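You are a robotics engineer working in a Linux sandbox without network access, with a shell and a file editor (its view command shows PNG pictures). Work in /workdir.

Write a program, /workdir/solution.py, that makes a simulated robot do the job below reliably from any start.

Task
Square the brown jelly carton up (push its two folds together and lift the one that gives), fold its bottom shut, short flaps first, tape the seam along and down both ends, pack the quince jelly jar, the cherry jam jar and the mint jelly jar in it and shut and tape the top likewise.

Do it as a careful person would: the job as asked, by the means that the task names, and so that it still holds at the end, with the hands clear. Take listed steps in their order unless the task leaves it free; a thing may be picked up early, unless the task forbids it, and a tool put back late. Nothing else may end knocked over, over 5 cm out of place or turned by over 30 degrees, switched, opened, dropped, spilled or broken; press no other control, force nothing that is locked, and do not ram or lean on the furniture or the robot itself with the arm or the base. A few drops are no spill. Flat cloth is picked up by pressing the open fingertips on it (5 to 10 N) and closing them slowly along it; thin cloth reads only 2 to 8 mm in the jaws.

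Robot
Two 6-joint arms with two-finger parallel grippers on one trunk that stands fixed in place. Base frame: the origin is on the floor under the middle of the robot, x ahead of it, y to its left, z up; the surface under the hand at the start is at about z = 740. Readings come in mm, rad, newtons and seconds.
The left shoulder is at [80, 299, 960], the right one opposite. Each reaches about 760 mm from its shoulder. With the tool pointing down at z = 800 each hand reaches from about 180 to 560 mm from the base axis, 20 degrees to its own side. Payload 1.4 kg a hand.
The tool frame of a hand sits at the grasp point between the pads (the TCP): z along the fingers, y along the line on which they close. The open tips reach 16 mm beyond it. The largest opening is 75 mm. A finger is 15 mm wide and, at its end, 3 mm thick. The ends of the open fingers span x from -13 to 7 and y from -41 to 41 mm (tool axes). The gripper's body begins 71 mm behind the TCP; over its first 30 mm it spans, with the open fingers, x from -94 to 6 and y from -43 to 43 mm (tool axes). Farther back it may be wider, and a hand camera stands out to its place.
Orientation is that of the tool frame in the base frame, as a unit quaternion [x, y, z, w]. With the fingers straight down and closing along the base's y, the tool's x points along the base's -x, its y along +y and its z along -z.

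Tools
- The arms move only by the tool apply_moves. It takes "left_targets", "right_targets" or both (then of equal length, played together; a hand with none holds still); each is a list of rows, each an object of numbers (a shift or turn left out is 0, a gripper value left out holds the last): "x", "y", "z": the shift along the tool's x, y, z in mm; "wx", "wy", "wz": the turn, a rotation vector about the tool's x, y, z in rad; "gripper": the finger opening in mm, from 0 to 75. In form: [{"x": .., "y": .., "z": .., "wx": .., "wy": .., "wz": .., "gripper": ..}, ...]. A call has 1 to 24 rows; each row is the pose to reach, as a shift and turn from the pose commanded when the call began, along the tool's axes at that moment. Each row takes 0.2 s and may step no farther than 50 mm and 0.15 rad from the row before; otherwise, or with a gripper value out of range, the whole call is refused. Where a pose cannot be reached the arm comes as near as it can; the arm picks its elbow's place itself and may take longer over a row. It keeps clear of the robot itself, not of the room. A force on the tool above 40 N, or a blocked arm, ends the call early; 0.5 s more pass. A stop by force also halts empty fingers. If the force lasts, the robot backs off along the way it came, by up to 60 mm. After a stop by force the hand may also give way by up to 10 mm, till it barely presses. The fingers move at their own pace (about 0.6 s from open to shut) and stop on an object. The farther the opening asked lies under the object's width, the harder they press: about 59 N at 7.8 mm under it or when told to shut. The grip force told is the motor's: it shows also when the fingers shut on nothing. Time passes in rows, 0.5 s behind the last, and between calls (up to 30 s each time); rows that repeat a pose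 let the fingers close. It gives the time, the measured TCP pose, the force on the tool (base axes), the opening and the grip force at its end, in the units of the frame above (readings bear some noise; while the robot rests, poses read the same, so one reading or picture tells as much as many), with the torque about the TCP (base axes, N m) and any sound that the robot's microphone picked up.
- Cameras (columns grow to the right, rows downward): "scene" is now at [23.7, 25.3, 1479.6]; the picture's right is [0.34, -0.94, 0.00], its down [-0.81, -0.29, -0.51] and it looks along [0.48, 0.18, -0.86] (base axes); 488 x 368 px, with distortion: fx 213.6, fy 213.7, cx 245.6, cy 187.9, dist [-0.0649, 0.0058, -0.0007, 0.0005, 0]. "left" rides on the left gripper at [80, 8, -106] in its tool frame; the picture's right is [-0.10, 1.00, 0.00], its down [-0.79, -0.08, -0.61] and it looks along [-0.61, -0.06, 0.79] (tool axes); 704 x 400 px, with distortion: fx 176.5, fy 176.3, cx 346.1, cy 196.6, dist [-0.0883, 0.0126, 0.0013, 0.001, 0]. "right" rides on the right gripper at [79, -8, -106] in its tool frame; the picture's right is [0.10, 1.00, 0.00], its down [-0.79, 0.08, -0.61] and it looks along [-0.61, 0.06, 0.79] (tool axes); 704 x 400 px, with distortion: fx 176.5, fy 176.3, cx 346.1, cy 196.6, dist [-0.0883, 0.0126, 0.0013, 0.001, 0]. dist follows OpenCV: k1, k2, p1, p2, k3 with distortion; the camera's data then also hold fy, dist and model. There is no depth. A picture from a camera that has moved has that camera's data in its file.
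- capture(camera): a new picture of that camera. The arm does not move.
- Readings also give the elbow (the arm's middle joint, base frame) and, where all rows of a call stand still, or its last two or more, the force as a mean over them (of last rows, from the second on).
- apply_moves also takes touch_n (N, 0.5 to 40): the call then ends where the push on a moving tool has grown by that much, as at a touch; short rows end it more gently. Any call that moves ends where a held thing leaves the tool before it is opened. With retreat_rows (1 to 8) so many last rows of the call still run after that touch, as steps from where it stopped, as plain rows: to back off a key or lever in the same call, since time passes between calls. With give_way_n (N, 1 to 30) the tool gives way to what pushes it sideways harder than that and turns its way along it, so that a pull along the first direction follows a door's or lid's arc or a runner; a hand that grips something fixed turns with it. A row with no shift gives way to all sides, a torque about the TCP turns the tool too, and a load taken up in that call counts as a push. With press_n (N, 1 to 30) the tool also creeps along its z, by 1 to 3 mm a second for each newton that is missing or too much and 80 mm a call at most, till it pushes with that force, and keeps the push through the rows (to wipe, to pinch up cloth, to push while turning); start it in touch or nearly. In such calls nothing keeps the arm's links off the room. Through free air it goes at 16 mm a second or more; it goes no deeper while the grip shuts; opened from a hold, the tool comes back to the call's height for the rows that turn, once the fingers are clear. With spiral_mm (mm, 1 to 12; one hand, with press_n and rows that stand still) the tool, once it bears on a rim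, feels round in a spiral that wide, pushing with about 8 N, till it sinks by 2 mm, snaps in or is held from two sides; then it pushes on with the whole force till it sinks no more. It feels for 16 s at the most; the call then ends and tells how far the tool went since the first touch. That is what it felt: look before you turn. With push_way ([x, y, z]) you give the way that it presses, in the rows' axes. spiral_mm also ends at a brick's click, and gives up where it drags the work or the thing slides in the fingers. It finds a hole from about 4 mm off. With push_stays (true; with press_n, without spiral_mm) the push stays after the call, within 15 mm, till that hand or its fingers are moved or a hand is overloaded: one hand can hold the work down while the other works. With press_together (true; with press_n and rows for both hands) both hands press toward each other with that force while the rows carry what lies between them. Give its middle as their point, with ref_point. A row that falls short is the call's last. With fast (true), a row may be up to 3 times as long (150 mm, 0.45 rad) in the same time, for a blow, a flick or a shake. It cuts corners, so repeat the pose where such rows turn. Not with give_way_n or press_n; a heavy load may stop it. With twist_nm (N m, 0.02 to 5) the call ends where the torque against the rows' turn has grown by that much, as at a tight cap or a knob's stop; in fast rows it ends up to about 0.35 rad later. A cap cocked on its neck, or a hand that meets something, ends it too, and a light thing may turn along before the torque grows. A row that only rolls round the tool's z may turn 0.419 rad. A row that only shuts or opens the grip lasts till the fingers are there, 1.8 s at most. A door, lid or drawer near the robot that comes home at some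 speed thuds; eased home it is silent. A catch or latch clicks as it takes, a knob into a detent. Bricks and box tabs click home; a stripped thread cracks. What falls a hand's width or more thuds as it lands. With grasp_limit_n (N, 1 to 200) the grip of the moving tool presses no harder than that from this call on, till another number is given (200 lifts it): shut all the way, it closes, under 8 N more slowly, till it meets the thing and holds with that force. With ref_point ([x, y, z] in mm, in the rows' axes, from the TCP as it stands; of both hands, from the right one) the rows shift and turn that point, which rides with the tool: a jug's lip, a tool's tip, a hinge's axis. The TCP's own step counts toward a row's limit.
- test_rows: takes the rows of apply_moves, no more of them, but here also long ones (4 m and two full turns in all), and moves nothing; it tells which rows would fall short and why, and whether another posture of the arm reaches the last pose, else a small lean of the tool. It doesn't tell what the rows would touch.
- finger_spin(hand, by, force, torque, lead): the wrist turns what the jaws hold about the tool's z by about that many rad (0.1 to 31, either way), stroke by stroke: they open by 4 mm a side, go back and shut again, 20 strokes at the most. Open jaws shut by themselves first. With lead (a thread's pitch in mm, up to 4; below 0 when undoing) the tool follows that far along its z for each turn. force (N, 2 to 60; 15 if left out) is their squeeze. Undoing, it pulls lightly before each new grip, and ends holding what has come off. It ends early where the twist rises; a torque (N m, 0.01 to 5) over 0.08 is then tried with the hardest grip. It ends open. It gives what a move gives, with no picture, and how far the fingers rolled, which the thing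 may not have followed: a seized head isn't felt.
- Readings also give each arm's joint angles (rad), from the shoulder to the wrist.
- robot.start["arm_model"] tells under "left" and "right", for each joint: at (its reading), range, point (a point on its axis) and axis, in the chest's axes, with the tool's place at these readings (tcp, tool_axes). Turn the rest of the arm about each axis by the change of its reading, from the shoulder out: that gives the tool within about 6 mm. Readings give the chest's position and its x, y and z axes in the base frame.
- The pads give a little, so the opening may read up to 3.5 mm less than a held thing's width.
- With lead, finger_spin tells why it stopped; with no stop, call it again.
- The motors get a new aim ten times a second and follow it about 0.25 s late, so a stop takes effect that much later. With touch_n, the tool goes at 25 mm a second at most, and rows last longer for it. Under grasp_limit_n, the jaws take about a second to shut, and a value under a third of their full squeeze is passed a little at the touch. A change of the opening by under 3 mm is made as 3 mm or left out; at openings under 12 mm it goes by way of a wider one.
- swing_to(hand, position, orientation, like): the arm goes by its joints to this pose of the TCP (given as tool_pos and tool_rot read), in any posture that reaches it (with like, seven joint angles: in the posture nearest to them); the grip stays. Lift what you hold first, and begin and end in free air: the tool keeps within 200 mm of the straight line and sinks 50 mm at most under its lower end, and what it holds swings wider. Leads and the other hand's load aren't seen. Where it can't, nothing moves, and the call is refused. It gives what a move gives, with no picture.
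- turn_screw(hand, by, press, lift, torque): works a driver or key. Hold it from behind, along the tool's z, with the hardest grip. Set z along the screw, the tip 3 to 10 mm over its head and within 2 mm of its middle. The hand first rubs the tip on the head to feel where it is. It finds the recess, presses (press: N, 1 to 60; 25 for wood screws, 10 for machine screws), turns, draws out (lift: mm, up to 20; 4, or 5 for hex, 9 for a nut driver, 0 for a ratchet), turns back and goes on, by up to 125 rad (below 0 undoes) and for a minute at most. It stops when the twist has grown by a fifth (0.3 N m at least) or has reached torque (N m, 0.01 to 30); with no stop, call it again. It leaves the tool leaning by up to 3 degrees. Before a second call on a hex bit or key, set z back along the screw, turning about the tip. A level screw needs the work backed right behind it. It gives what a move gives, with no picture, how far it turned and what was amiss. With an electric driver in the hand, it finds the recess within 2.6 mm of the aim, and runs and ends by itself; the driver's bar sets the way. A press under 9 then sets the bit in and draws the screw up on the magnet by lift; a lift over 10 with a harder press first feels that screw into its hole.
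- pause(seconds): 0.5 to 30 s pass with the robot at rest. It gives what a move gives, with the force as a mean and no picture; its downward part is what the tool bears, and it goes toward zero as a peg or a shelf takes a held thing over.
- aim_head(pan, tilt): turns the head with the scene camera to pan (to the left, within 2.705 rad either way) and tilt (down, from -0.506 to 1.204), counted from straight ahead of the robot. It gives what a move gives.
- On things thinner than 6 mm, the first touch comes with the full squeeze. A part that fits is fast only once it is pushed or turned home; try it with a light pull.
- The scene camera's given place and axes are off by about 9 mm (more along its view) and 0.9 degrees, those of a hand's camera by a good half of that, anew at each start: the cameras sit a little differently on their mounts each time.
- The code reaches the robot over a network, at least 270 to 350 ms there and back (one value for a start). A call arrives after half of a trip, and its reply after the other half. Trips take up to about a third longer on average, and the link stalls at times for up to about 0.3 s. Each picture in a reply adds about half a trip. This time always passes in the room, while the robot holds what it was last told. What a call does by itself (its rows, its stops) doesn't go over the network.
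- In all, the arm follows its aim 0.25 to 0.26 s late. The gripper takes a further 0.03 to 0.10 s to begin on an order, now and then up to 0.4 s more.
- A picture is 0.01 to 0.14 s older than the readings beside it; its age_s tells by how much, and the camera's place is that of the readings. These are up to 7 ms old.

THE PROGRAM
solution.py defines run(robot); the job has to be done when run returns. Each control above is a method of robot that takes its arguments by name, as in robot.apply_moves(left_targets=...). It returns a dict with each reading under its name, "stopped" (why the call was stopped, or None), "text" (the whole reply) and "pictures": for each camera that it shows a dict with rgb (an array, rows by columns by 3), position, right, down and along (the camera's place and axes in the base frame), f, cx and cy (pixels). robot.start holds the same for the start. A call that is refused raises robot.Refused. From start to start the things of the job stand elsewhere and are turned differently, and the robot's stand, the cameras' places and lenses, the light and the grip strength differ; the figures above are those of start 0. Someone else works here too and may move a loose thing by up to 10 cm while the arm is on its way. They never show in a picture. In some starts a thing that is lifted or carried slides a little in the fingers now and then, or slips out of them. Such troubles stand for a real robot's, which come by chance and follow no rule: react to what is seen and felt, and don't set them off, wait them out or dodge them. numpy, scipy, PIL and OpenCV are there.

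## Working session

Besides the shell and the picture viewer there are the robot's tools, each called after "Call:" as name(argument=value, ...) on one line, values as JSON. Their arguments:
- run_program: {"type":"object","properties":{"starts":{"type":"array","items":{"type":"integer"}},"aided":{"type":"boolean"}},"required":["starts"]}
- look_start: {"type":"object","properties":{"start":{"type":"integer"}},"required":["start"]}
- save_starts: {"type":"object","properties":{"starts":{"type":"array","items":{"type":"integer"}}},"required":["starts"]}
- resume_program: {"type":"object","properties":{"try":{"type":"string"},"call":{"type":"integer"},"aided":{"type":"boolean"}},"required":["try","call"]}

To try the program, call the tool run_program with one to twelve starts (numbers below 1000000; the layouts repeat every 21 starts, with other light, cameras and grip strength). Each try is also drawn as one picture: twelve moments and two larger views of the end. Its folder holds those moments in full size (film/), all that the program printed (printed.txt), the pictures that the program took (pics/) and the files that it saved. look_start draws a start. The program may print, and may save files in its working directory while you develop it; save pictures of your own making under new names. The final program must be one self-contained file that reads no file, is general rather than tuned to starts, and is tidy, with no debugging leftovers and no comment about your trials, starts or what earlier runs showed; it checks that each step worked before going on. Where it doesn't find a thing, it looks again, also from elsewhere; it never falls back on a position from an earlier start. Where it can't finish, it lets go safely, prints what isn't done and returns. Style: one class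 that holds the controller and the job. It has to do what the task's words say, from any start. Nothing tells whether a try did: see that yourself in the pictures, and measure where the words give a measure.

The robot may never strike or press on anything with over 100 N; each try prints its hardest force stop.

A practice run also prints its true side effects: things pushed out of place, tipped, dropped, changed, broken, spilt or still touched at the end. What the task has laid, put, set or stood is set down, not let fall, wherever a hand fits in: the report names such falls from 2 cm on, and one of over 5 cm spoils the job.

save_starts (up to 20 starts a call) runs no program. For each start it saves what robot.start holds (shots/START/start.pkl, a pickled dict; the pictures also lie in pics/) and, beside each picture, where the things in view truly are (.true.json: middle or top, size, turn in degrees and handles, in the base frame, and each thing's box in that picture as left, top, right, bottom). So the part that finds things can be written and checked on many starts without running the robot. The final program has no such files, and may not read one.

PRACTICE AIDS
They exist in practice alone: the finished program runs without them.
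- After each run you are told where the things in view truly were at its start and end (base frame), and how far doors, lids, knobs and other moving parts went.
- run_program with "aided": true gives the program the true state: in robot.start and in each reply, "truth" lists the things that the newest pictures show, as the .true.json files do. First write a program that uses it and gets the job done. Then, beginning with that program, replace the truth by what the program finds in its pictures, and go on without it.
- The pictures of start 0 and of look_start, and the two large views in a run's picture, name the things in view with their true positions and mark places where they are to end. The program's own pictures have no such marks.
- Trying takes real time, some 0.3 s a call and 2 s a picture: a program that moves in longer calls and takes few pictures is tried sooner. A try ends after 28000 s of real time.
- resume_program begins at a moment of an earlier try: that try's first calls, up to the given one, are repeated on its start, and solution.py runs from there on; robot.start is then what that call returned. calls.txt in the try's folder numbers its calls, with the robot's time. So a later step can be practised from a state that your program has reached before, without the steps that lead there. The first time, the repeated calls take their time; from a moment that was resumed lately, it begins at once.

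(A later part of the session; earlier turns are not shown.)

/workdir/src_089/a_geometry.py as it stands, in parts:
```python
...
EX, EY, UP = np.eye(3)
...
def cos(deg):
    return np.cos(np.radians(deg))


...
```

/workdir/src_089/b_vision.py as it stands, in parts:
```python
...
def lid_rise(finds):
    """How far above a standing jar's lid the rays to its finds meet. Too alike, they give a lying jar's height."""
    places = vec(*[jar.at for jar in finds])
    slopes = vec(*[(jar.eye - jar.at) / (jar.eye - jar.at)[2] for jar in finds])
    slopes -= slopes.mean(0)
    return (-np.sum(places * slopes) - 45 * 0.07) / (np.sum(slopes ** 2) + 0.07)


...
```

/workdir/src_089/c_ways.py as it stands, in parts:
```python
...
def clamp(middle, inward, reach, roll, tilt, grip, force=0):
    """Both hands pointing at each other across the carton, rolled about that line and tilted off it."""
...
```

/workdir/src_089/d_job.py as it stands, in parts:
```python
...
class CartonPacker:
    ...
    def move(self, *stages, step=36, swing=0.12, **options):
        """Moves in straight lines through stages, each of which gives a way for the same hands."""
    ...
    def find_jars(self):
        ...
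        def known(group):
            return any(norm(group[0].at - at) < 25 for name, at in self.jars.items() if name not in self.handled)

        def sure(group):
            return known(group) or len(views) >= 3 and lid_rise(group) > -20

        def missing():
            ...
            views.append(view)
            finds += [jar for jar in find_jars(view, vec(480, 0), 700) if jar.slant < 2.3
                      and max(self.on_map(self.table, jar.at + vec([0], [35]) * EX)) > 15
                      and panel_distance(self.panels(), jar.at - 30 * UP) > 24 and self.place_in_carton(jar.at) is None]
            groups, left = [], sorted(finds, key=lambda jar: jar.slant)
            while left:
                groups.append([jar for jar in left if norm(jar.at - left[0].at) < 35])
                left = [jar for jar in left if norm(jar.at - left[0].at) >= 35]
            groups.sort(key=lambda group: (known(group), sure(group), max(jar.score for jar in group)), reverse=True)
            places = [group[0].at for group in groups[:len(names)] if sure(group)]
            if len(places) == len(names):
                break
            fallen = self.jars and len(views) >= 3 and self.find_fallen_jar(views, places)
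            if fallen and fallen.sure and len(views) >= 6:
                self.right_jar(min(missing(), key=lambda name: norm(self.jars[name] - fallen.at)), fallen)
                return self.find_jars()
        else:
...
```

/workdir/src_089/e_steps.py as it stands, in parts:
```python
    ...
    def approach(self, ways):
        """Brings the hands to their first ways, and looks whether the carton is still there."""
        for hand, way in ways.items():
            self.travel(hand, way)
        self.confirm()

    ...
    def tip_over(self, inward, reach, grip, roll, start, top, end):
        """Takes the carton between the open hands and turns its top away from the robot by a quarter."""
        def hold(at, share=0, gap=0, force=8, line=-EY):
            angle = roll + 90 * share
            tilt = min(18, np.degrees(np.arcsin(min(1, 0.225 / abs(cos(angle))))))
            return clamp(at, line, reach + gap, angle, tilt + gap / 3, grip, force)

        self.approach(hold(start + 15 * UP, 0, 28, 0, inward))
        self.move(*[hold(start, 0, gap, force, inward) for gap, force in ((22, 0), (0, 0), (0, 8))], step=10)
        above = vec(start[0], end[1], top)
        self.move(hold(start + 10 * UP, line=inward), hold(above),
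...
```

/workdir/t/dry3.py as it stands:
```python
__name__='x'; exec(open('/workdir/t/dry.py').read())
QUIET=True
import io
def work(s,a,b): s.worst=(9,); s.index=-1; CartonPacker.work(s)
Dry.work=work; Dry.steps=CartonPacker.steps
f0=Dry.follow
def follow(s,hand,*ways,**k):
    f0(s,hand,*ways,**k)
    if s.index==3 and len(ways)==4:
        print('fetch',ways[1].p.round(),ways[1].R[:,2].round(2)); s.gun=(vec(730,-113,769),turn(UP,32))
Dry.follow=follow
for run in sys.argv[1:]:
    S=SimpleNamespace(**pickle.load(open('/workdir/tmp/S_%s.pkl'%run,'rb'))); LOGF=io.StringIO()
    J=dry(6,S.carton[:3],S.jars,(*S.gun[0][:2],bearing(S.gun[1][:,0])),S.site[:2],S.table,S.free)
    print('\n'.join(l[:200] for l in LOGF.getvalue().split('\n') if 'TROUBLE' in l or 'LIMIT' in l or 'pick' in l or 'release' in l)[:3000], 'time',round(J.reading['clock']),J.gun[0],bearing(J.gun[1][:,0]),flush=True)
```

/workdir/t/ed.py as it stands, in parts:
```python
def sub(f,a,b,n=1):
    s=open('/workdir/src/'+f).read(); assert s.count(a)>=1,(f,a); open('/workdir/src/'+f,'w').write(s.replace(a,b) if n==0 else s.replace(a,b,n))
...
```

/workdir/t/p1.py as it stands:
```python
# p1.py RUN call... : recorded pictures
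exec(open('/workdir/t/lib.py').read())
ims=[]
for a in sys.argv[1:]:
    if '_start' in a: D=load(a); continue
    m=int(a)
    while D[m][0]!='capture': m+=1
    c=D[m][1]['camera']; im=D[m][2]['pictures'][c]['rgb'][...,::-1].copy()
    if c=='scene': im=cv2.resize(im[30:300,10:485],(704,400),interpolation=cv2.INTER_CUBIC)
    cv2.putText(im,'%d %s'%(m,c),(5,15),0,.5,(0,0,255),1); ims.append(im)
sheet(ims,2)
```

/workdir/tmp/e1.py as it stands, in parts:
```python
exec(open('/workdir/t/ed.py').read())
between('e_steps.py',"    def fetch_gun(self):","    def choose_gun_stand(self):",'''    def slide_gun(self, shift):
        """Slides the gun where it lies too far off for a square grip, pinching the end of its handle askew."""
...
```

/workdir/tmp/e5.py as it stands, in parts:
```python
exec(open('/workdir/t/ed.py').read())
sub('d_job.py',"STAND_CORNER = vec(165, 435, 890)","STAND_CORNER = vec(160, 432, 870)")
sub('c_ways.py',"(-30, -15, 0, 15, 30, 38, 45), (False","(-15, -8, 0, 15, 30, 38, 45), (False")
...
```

```bash
cd /workdir && python3 - <<'EOF'
exec(open('/workdir/t/ed.py').read())
sub('d_job.py','''        def sure(group):
            return known(group) or len(views) >= 3 and lid_rise(group) > -20
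''','''        def clearness(group):
            return max(jar.score for jar in group)

        def sure(group):
            return known(group) or len(views) >= 3 and clearness(group) > 0.8 and lid_rise(group) > -20
''')
sub('d_job.py','''            groups.sort(key=lambda group: (known(group), sure(group), max(jar.score for jar in group)), reverse=True)''','''            groups.sort(key=lambda group: (known(group), sure(group), clearness(group)), reverse=True)''')
sub('e_steps.py','''        def hold(at, share=0, gap=0, force=8, line=-EY):
            angle = roll + 90 * share
            tilt = min(18, np.degrees(np.arcsin(min(1, 0.225 / abs(cos(angle))))))
            return clamp(at, line, reach + gap, angle, tilt + gap / 3, grip, force)

        self.approach(hold(start + 15 * UP, 0, 28, 0, inward))
        self.move(*[hold(start, 0, gap, force, inward) for gap, force in ((22, 0), (0, 0), (0, 8))], step=10)
''','''        squeeze = min(10 + 2 * self.tries, 16)

        def hold(at, share=0, gap=0, force=squeeze, line=-EY):
            angle = roll + 90 * share
            tilt = min(18, np.degrees(np.arcsin(min(1, 0.225 / abs(cos(angle))))))
            return clamp(at, line, reach + gap, angle, tilt + gap / 3, grip, force)

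        self.approach(hold(start + 15 * UP, 0, 28, 0, inward))
        self.move(*[hold(start, 0, gap, force, inward) for gap, force in ((22, 0), (0, 0), (0, squeeze))], step=10)
''')
EOF
grep -l "left the tool" runs/08[2-9]_*/log.txt | while read f; do echo "$f $(grep -c 'TROUBLE.*left the tool' $f) $(grep 'TROUBLE.*left the tool' $f | sed 's/.*\[/[/' | cut -c1-110 | tr '\n' ' ') $(tail -1 $f | cut -c1-40)"; done; grep -n "#36[0-9]" runs/089_start169/log.txt | cut -c1-250 | head; ls runs/089_start169
```

```text
runs/082_start89/log.txt 1 ['slide:1538', 'take_stock:1359', 'clear_jars:1467', 'shift_jar:1420', 'put_jar:1398', 'put:1097', 'travel:105  == END call 639 t=1274
runs/082_start90/log.txt 1 ['seal:1952', 'tape:1982', 'take_gun:1912', 'pick:2172', 'pick:1084', 'follow:962', 'move:959', 'play:2186', '  == END call 824 t=1660
runs/084_start118/log.txt 2 ['slide:1556', 'take_stock:1373', 'clear_jars:1481', 'shift_jar:1434', 'put_jar:1412', 'put:1111', 'travel:106 ['seal:1971', 'tape:2001', 'take_gun:1931', 'pick:2198', 'pick:1097', 'follow:972', 'move:969', 'play:2212', '  == END call 677 t=1355
runs/084_start133/log.txt 1 ['slide:1556', 'take_stock:1373', 'clear_jars:1481', 'shift_jar:1434', 'put_jar:1412', 'put:1111', 'travel:106  == END call 442 t=887
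runs/088_start146/log.txt 2 ['pack:1507', 'take_jar:1409', 'pick:2244', 'pick:1099', 'follow:974', 'move:971', 'play:2258', 'play:955'] ['pack:1507', 'take_jar:1409', 'pick:2244', 'pick:1099', 'follow:974', 'move:971', 'play:2258', 'play:955']  == END call 653 t=1266
runs/088_start147/log.txt 0  == END call 657 t=1310
runs/088_start149/log.txt 1 ['seal:2017', 'tape:2050', 'travel:1066', 'play:2258', 'play:955']  == END call 614 t=1208
runs/089_start157/log.txt 1 ['pack:1526', 'travel:1078', 'play:2292', 'play:965']  == END call 708 t=1476
runs/089_start169/log.txt 2 ['slide:1574', 'take_stock:1391', 'clear_jars:1499', 'shift_jar:1452', 'put_jar:1430', 'put:1126', 'travel:107 ['seal:2047', 'tape:2079', 'travel:1078', 'play:2292', 'play:965']  == END call 577 t=1082
109:    #360 r [ 488. -626.  799.] lag [ 1.  1. -4.] true [421.7   6.4 866.2] 153.5 open 87 tilt 0 fb=90 rb=92 bb=90 lb=92
111:   !! #362 apply_moves stopped in row 7 (right hand): the held thing left the tool; the commanded pose is now the measured one ['heard: thud', 'stopped in row 7 (right hand): the held thing left the tool; the commanded pose is now the measured on
112:TROUBLE #362 stopped in row 7 (right hand): the held thing left the tool; the commanded pose is now the measured one ['seal:2047', 'tape:2079', 'travel:1078', 'play:2292', 'play:965']
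113:    #364 l [390.  32. 944.] lag [-0.  0. -0.] r [ 629.  -88. 1093.] lag [0. 0. 2.] true [426.8   0.3 866.2] 152.6 open 87 tilt 0 fb=82 rb=92 bb=78 lb=92
114:    #365 l [ 379.   54. 1067.] lag [ -5.   2. -11.] true [416.7   6.6 866.2] 148.2 open 87 tilt 0 fb=53 rb=92 bb=53 lb=92
115:    #366 l [ 280.  430. 1000.] lag [-4.  5. 10.] true [416.7   6.6 866.2] 148.2 open 87 tilt 0 fb=53 rb=92 bb=53 lb=92
116:    #368 r [ 280. -430. 1000.] lag [ 5.  1. -1.] true [416.4   6.6 866.3] 148.2 open 87 tilt 0 fb=53 bb=53 lb=92
calls.pkl
calls.txt
film
film.png
log.txt
map.png
pics
printed.txt
solution.py
state_00.pkl
state_01.pkl
state_02.pkl
state_03.pkl
state_04.pkl
state_05.pkl
state_06.pkl
state_07.pkl
state_08.pkl
state_09.pkl
state_10.pkl
state_11.pkl
```

```bash
cd /workdir && sed -n 105,150p runs/089_start169/log.txt | cut -c1-230; python3 t/p1.py 089_start169 369 372 380 390
```

```text
    #356 r [ 472. -635.  813.] lag [-0. -1.  6.] true [421.7   6.4 866.2] 153.5 open 87 tilt 0 fb=90 rb=92 bb=90 lb=92
    #357 r [ 472. -635.  813.] lag [ 1. -1.  2.] true [421.7   6.4 866.2] 153.5 open 87 tilt 0 fb=90 rb=92 bb=90 lb=92
    #358 r [ 488. -626.  764.] lag [2. 1. 2.] true [421.7   6.4 866.2] 153.5 open 87 tilt 0 fb=90 rb=92 bb=90 lb=92
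    #359 r [ 488. -626.  764.] lag [2. 0. 1.] true [421.7   6.4 866.2] 153.5 open 87 tilt 0 fb=90 rb=92 bb=90 lb=92
    #360 r [ 488. -626.  799.] lag [ 1.  1. -4.] true [421.7   6.4 866.2] 153.5 open 87 tilt 0 fb=90 rb=92 bb=90 lb=92
    width 21.8
   !! #362 apply_moves stopped in row 7 (right hand): the held thing left the tool; the commanded pose is now the measured one ['heard: thud', 'stopped in row 7 (right hand): the held thing left the tool; the commanded pose is now
TROUBLE #362 stopped in row 7 (right hand): the held thing left the tool; the commanded pose is now the measured one ['seal:2047', 'tape:2079', 'travel:1078', 'play:2292', 'play:965']
    #364 l [390.  32. 944.] lag [-0.  0. -0.] r [ 629.  -88. 1093.] lag [0. 0. 2.] true [426.8   0.3 866.2] 152.6 open 87 tilt 0 fb=82 rb=92 bb=78 lb=92
    #365 l [ 379.   54. 1067.] lag [ -5.   2. -11.] true [416.7   6.6 866.2] 148.2 open 87 tilt 0 fb=53 rb=92 bb=53 lb=92
    #366 l [ 280.  430. 1000.] lag [-4.  5. 10.] true [416.7   6.6 866.2] 148.2 open 87 tilt 0 fb=53 rb=92 bb=53 lb=92
    #368 r [ 280. -430. 1000.] lag [ 5.  1. -1.] true [416.4   6.6 866.3] 148.2 open 87 tilt 0 fb=53 bb=53 lb=92
  #370 measure scene 0.85 stilted [425.1   6.3 147.9  92.5] | true [416.4   6.6 866.3] 148.2 open 87 tilt 0 fb=53 bb=53 lb=92
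  #370 jars quin[ 233.2 -614. ] cher[611.6 336.2] mint[ 277.9 -518. ] | quin[ 228 -613  776] cher[607 341 776] mint[ 271 -520  776]
    #375 r [ 432. -418.  961.] lag [-1.  1.  2.] true [416.9   6.5 866.3] 148.3 open 87 tilt 0 fb=53 rb=92 rt=1 bb=53 lb=92
    #380 r [ 360. -515.  961.] lag [ 1. -1. -2.] true [416.4   7.2 866.2] 148.2 open 87 tilt 0 bb=53 lb=92
    #384 r [ 407. -447. 1082.] lag [ 1.  1. -1.] true [416.4   6.9 866.2] 148.2 open 87 tilt 0 fb=53 bb=53 lb=92
    #389 r [ 402. -481.  930.] lag [-1. -0.  1.] true [416.4   6.9 866.2] 148.2 open 87 tilt 0 fb=53 bb=53 lb=92
    #393 r [ 280. -430. 1000.] lag [-0. -0. -2.] true [416.4   6.6 866.3] 148.2 open 87 tilt 0 fb=53 bb=53 lb=92
    #394 l [394. 396. 939.] lag [-0.  1.  2.] true [416.8   6.7 866.3] 148.2 open 87 tilt 0 fb=53 rb=92 bb=53 lb=92
    #399 l [ 424.  408. 1055.] lag [ 0. -0. -1.] true [416.8   6.7 866.4] 148.3 open 87 tilt 0 fb=53 bb=53 lb=92
    #403 l [ 280.  430. 1000.] lag [-0.  1. -1.] true [416.4   6.6 866.3] 148.2 open 87 tilt 0 fb=53 bb=53 lb=92
    #404 r [ 426. -262.  972.] lag [-1. -1.  2.] true [417.1   6.5 866.3] 148.3 open 87 tilt 0 fb=53 rb=92 rt=1 bb=53 lb=92
    #407 r [ 280. -430. 1000.] lag [ 1.  2. -3.] true [416.4   6.6 866.3] 148.2 open 87 tilt 0 fb=53 bb=53 lb=92
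  #407 gun [ 740. -124.  769.] 159 1 | mint[ 271 -520  776]
    #413 r [ 470. -246.  947.] lag [-1. -1.  2.] true [417.1   6.5 866.3] 148.3 open 87 tilt 0 fb=53 rb=92 rt=1 bb=53 lb=92
    #416 r [ 280. -430. 1000.] lag [ 4. -0. -1.] true [416.4   6.6 866.3] 148.2 open 87 tilt 0 fb=53 bb=53 lb=92
TROUBLE #416 no hand reaches there ['seal:2041', 'carry_gun:2003', 'fetch_gun:1916', 'swivel_gun:1931', 'best:1614']
    #418 l [ 280.  430. 1000.] lag [ 0.  1. -0.] r [ 280. -430. 1000.] lag [ 4.  0. -1.] true [416.4   6.6 866.3] 148.2 open 87 tilt 0 fb=53 bb=53 lb=92
    #424 r [ 561. -166.  967.] lag [-2. -0.  2.] true [417.1   6.5 866.3] 148.3 open 87 tilt 0 fb=53 rb=92 rt=1 bb=53 lb=92
    #427 r [ 280. -430. 1000.] lag [ 3.  1. -1.] true [416.4   6.6 866.3] 148.2 open 87 tilt 0 fb=53 bb=53 lb=92
    #433 r [ 558. -187. 1043.] lag [-3. -3.  1.] true [417.1   6.5 866.3] 148.3 open 87 tilt 0 fb=53 rb=92 rt=1 bb=53 lb=92
    #436 r [ 280. -430. 1000.] lag [ 3.  1. -1.] true [416.4   6.6 866.3] 148.2 open 87 tilt 0 fb=53 bb=53 lb=92
  #436 gun [ 765. -128.  769.] 145 1 | mint[ 271 -520  776]
TROUBLE #436 no hand reaches there ['seal:2041', 'carry_gun:2003', 'fetch_gun:1916', 'swivel_gun:1931', 'best:1614']
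    #438 l [ 280.  430. 1000.] lag [0. 2. 0.] r [ 280. -430. 1000.] lag [ 2.  0. -1.] true [416.4   6.6 866.3] 148.2 open 87 tilt 0 fb=53 bb=53 lb=92
  #439 jars quin[ 234.2 -626.5] cher[611.8 336.2] mint[ 277.9 -518. ] | quin[ 228 -613  776] cher[607 341 776] mint[ 271 -520  776]
    #444 r [ 556. -279.  954.] lag [-2. -3.  2.] true [417.1   6.5 866.3] 148.3 open 87 tilt 0 fb=53 rb=92 rt=1 bb=53 lb=92
    #447 r [ 280. -430. 1000.] lag [ 5.  2. -1.] true [416.4   6.6 866.3] 148.2 open 87 tilt 0 fb=53 bb=53 lb=92
  #447 gun [ 738. -124.  769.] 157 1 | mint[ 271 -520  776]
    #453 r [ 606. -145. 1008.] lag [-2.  1.  1.] true [417.1   6.5 866.3] 148.3 open 87 tilt 0 fb=53 rb=92 rt=1 bb=53 lb=92
    #456 r [ 280. -430. 1000.] lag [ 2. -2. -0.] true [416.4   6.6 866.3] 148.2 open 87 tilt 0 fb=53 bb=53 lb=92
  #456 gun [ 743. -128.  769.] 152 1 | mint[ 271 -520  776]
TROUBLE #456 no hand reaches there ['seal:2041', 'carry_gun:2003', 'fetch_gun:1916', 'swivel_gun:1931', 'best:1614']
    #458 l [ 280.  430. 1000.] lag [ 1.  1. -0.] r [ 280. -430. 1000.] lag [ 3. -2. -1.] true [416.4   6.6 866.3] 148.2 open 87 tilt 0 fb=53 bb=53 lb=92
  #459 jars quin[ 232.9 -613.9] cher[611.8 336.2] mint[ 277.9 -518. ] | quin[ 228 -613  776] cher[607 341 776] mint[ 271 -520  776]
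```

View /workdir/tmp/m.png

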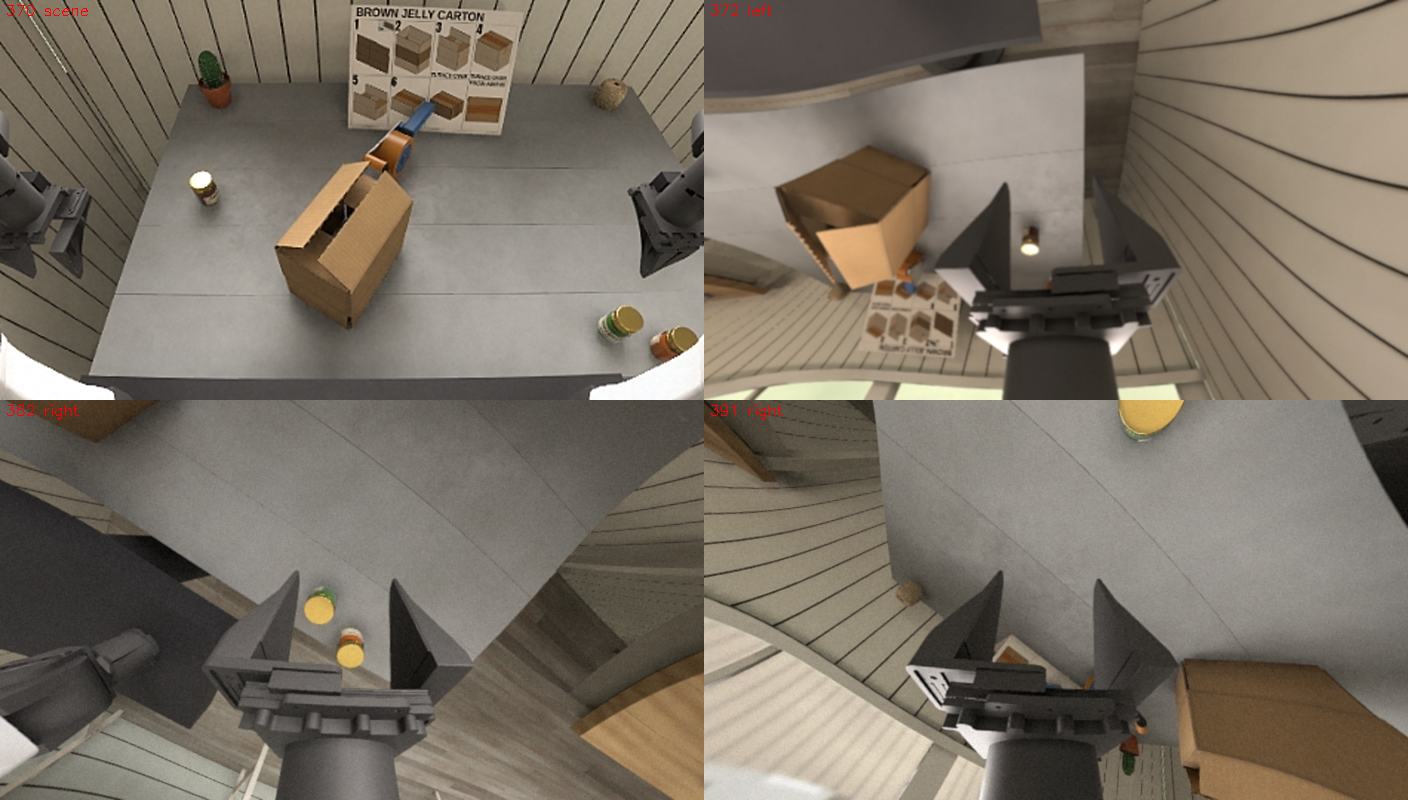

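```bash
cd /workdir && cat build.sh; (timeout 250 python3 t/dryall.py 6 12 2>&1 | tail -15 & timeout 250 python3 t/dry3.py 077_start2 2>&1 | tail -8; wait); ./build.sh final; python3 -c "import ast;ast.parse(open('solution.py').read())"; wc solution.py; awk 'length>120' solution.py | wc -l
```

```text
#!/bin/bash
# build.sh final | build.sh dev "LAST=5; RESUME=('063_start6',3); VERBOSE=(6,)"
cd /workdir; cat src/a_geometry.py src/b_vision.py src/c_ways.py src/d_job.py src/e_steps.py > solution.py
if [ "$1" = dev ]; then cat dev/hook.py >> solution.py; echo "LAST=99; RESUME=None; VERBOSE=(); $2" >> solution.py; fi
python3 -m py_compile solution.py; wc -l solution.py
  #219 pick left [240. 640. 808.] z [-0.06, -0.03, -1.0] | 
  #228 release left [299.  -4. 814.] width 52
  #235 pick left [440. 540. 808.] z [0.0, -0.0, -1.0] | 
  #244 release left [349.  38. 811.] width 52
  #300 pick right [ 544.  -232.8  764. ] z [0.09, 0.33, -0.94] | 
  #332 release right [ 544.  -232.8  764. ] width 22
  #342 pick right [ 524.6 -305.3  764. ] z [0.18, 0.68, -0.71] | 
  #348 release right [ 697.3 -153.   764. ] width 22 time 808 [785.1 -62.2 769. ] 38.0
#### 6 [ 459.5  -47.4 -104. ] {'quince': [517.0, 249.0], 'cherry': [635.0, -6.0], 'mint': [336.0, -267.0]} [539.0, -406.0, 769.0] 10.0
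stand (array([ 460., -520.,  769.]), np.float64(30.0))
 time 777
#### 12 [452.4 -10.1 163. ] {'quince': [760.0, 237.0], 'cherry': [544.0, 261.0], 'mint': [490.0, -302.0]} (539, -506) 10
stand (array([ 500., -520.,  769.]), np.float64(45.0))
 time 797
2188 solution.py
  2188  14089 112636 solution.py
0
```

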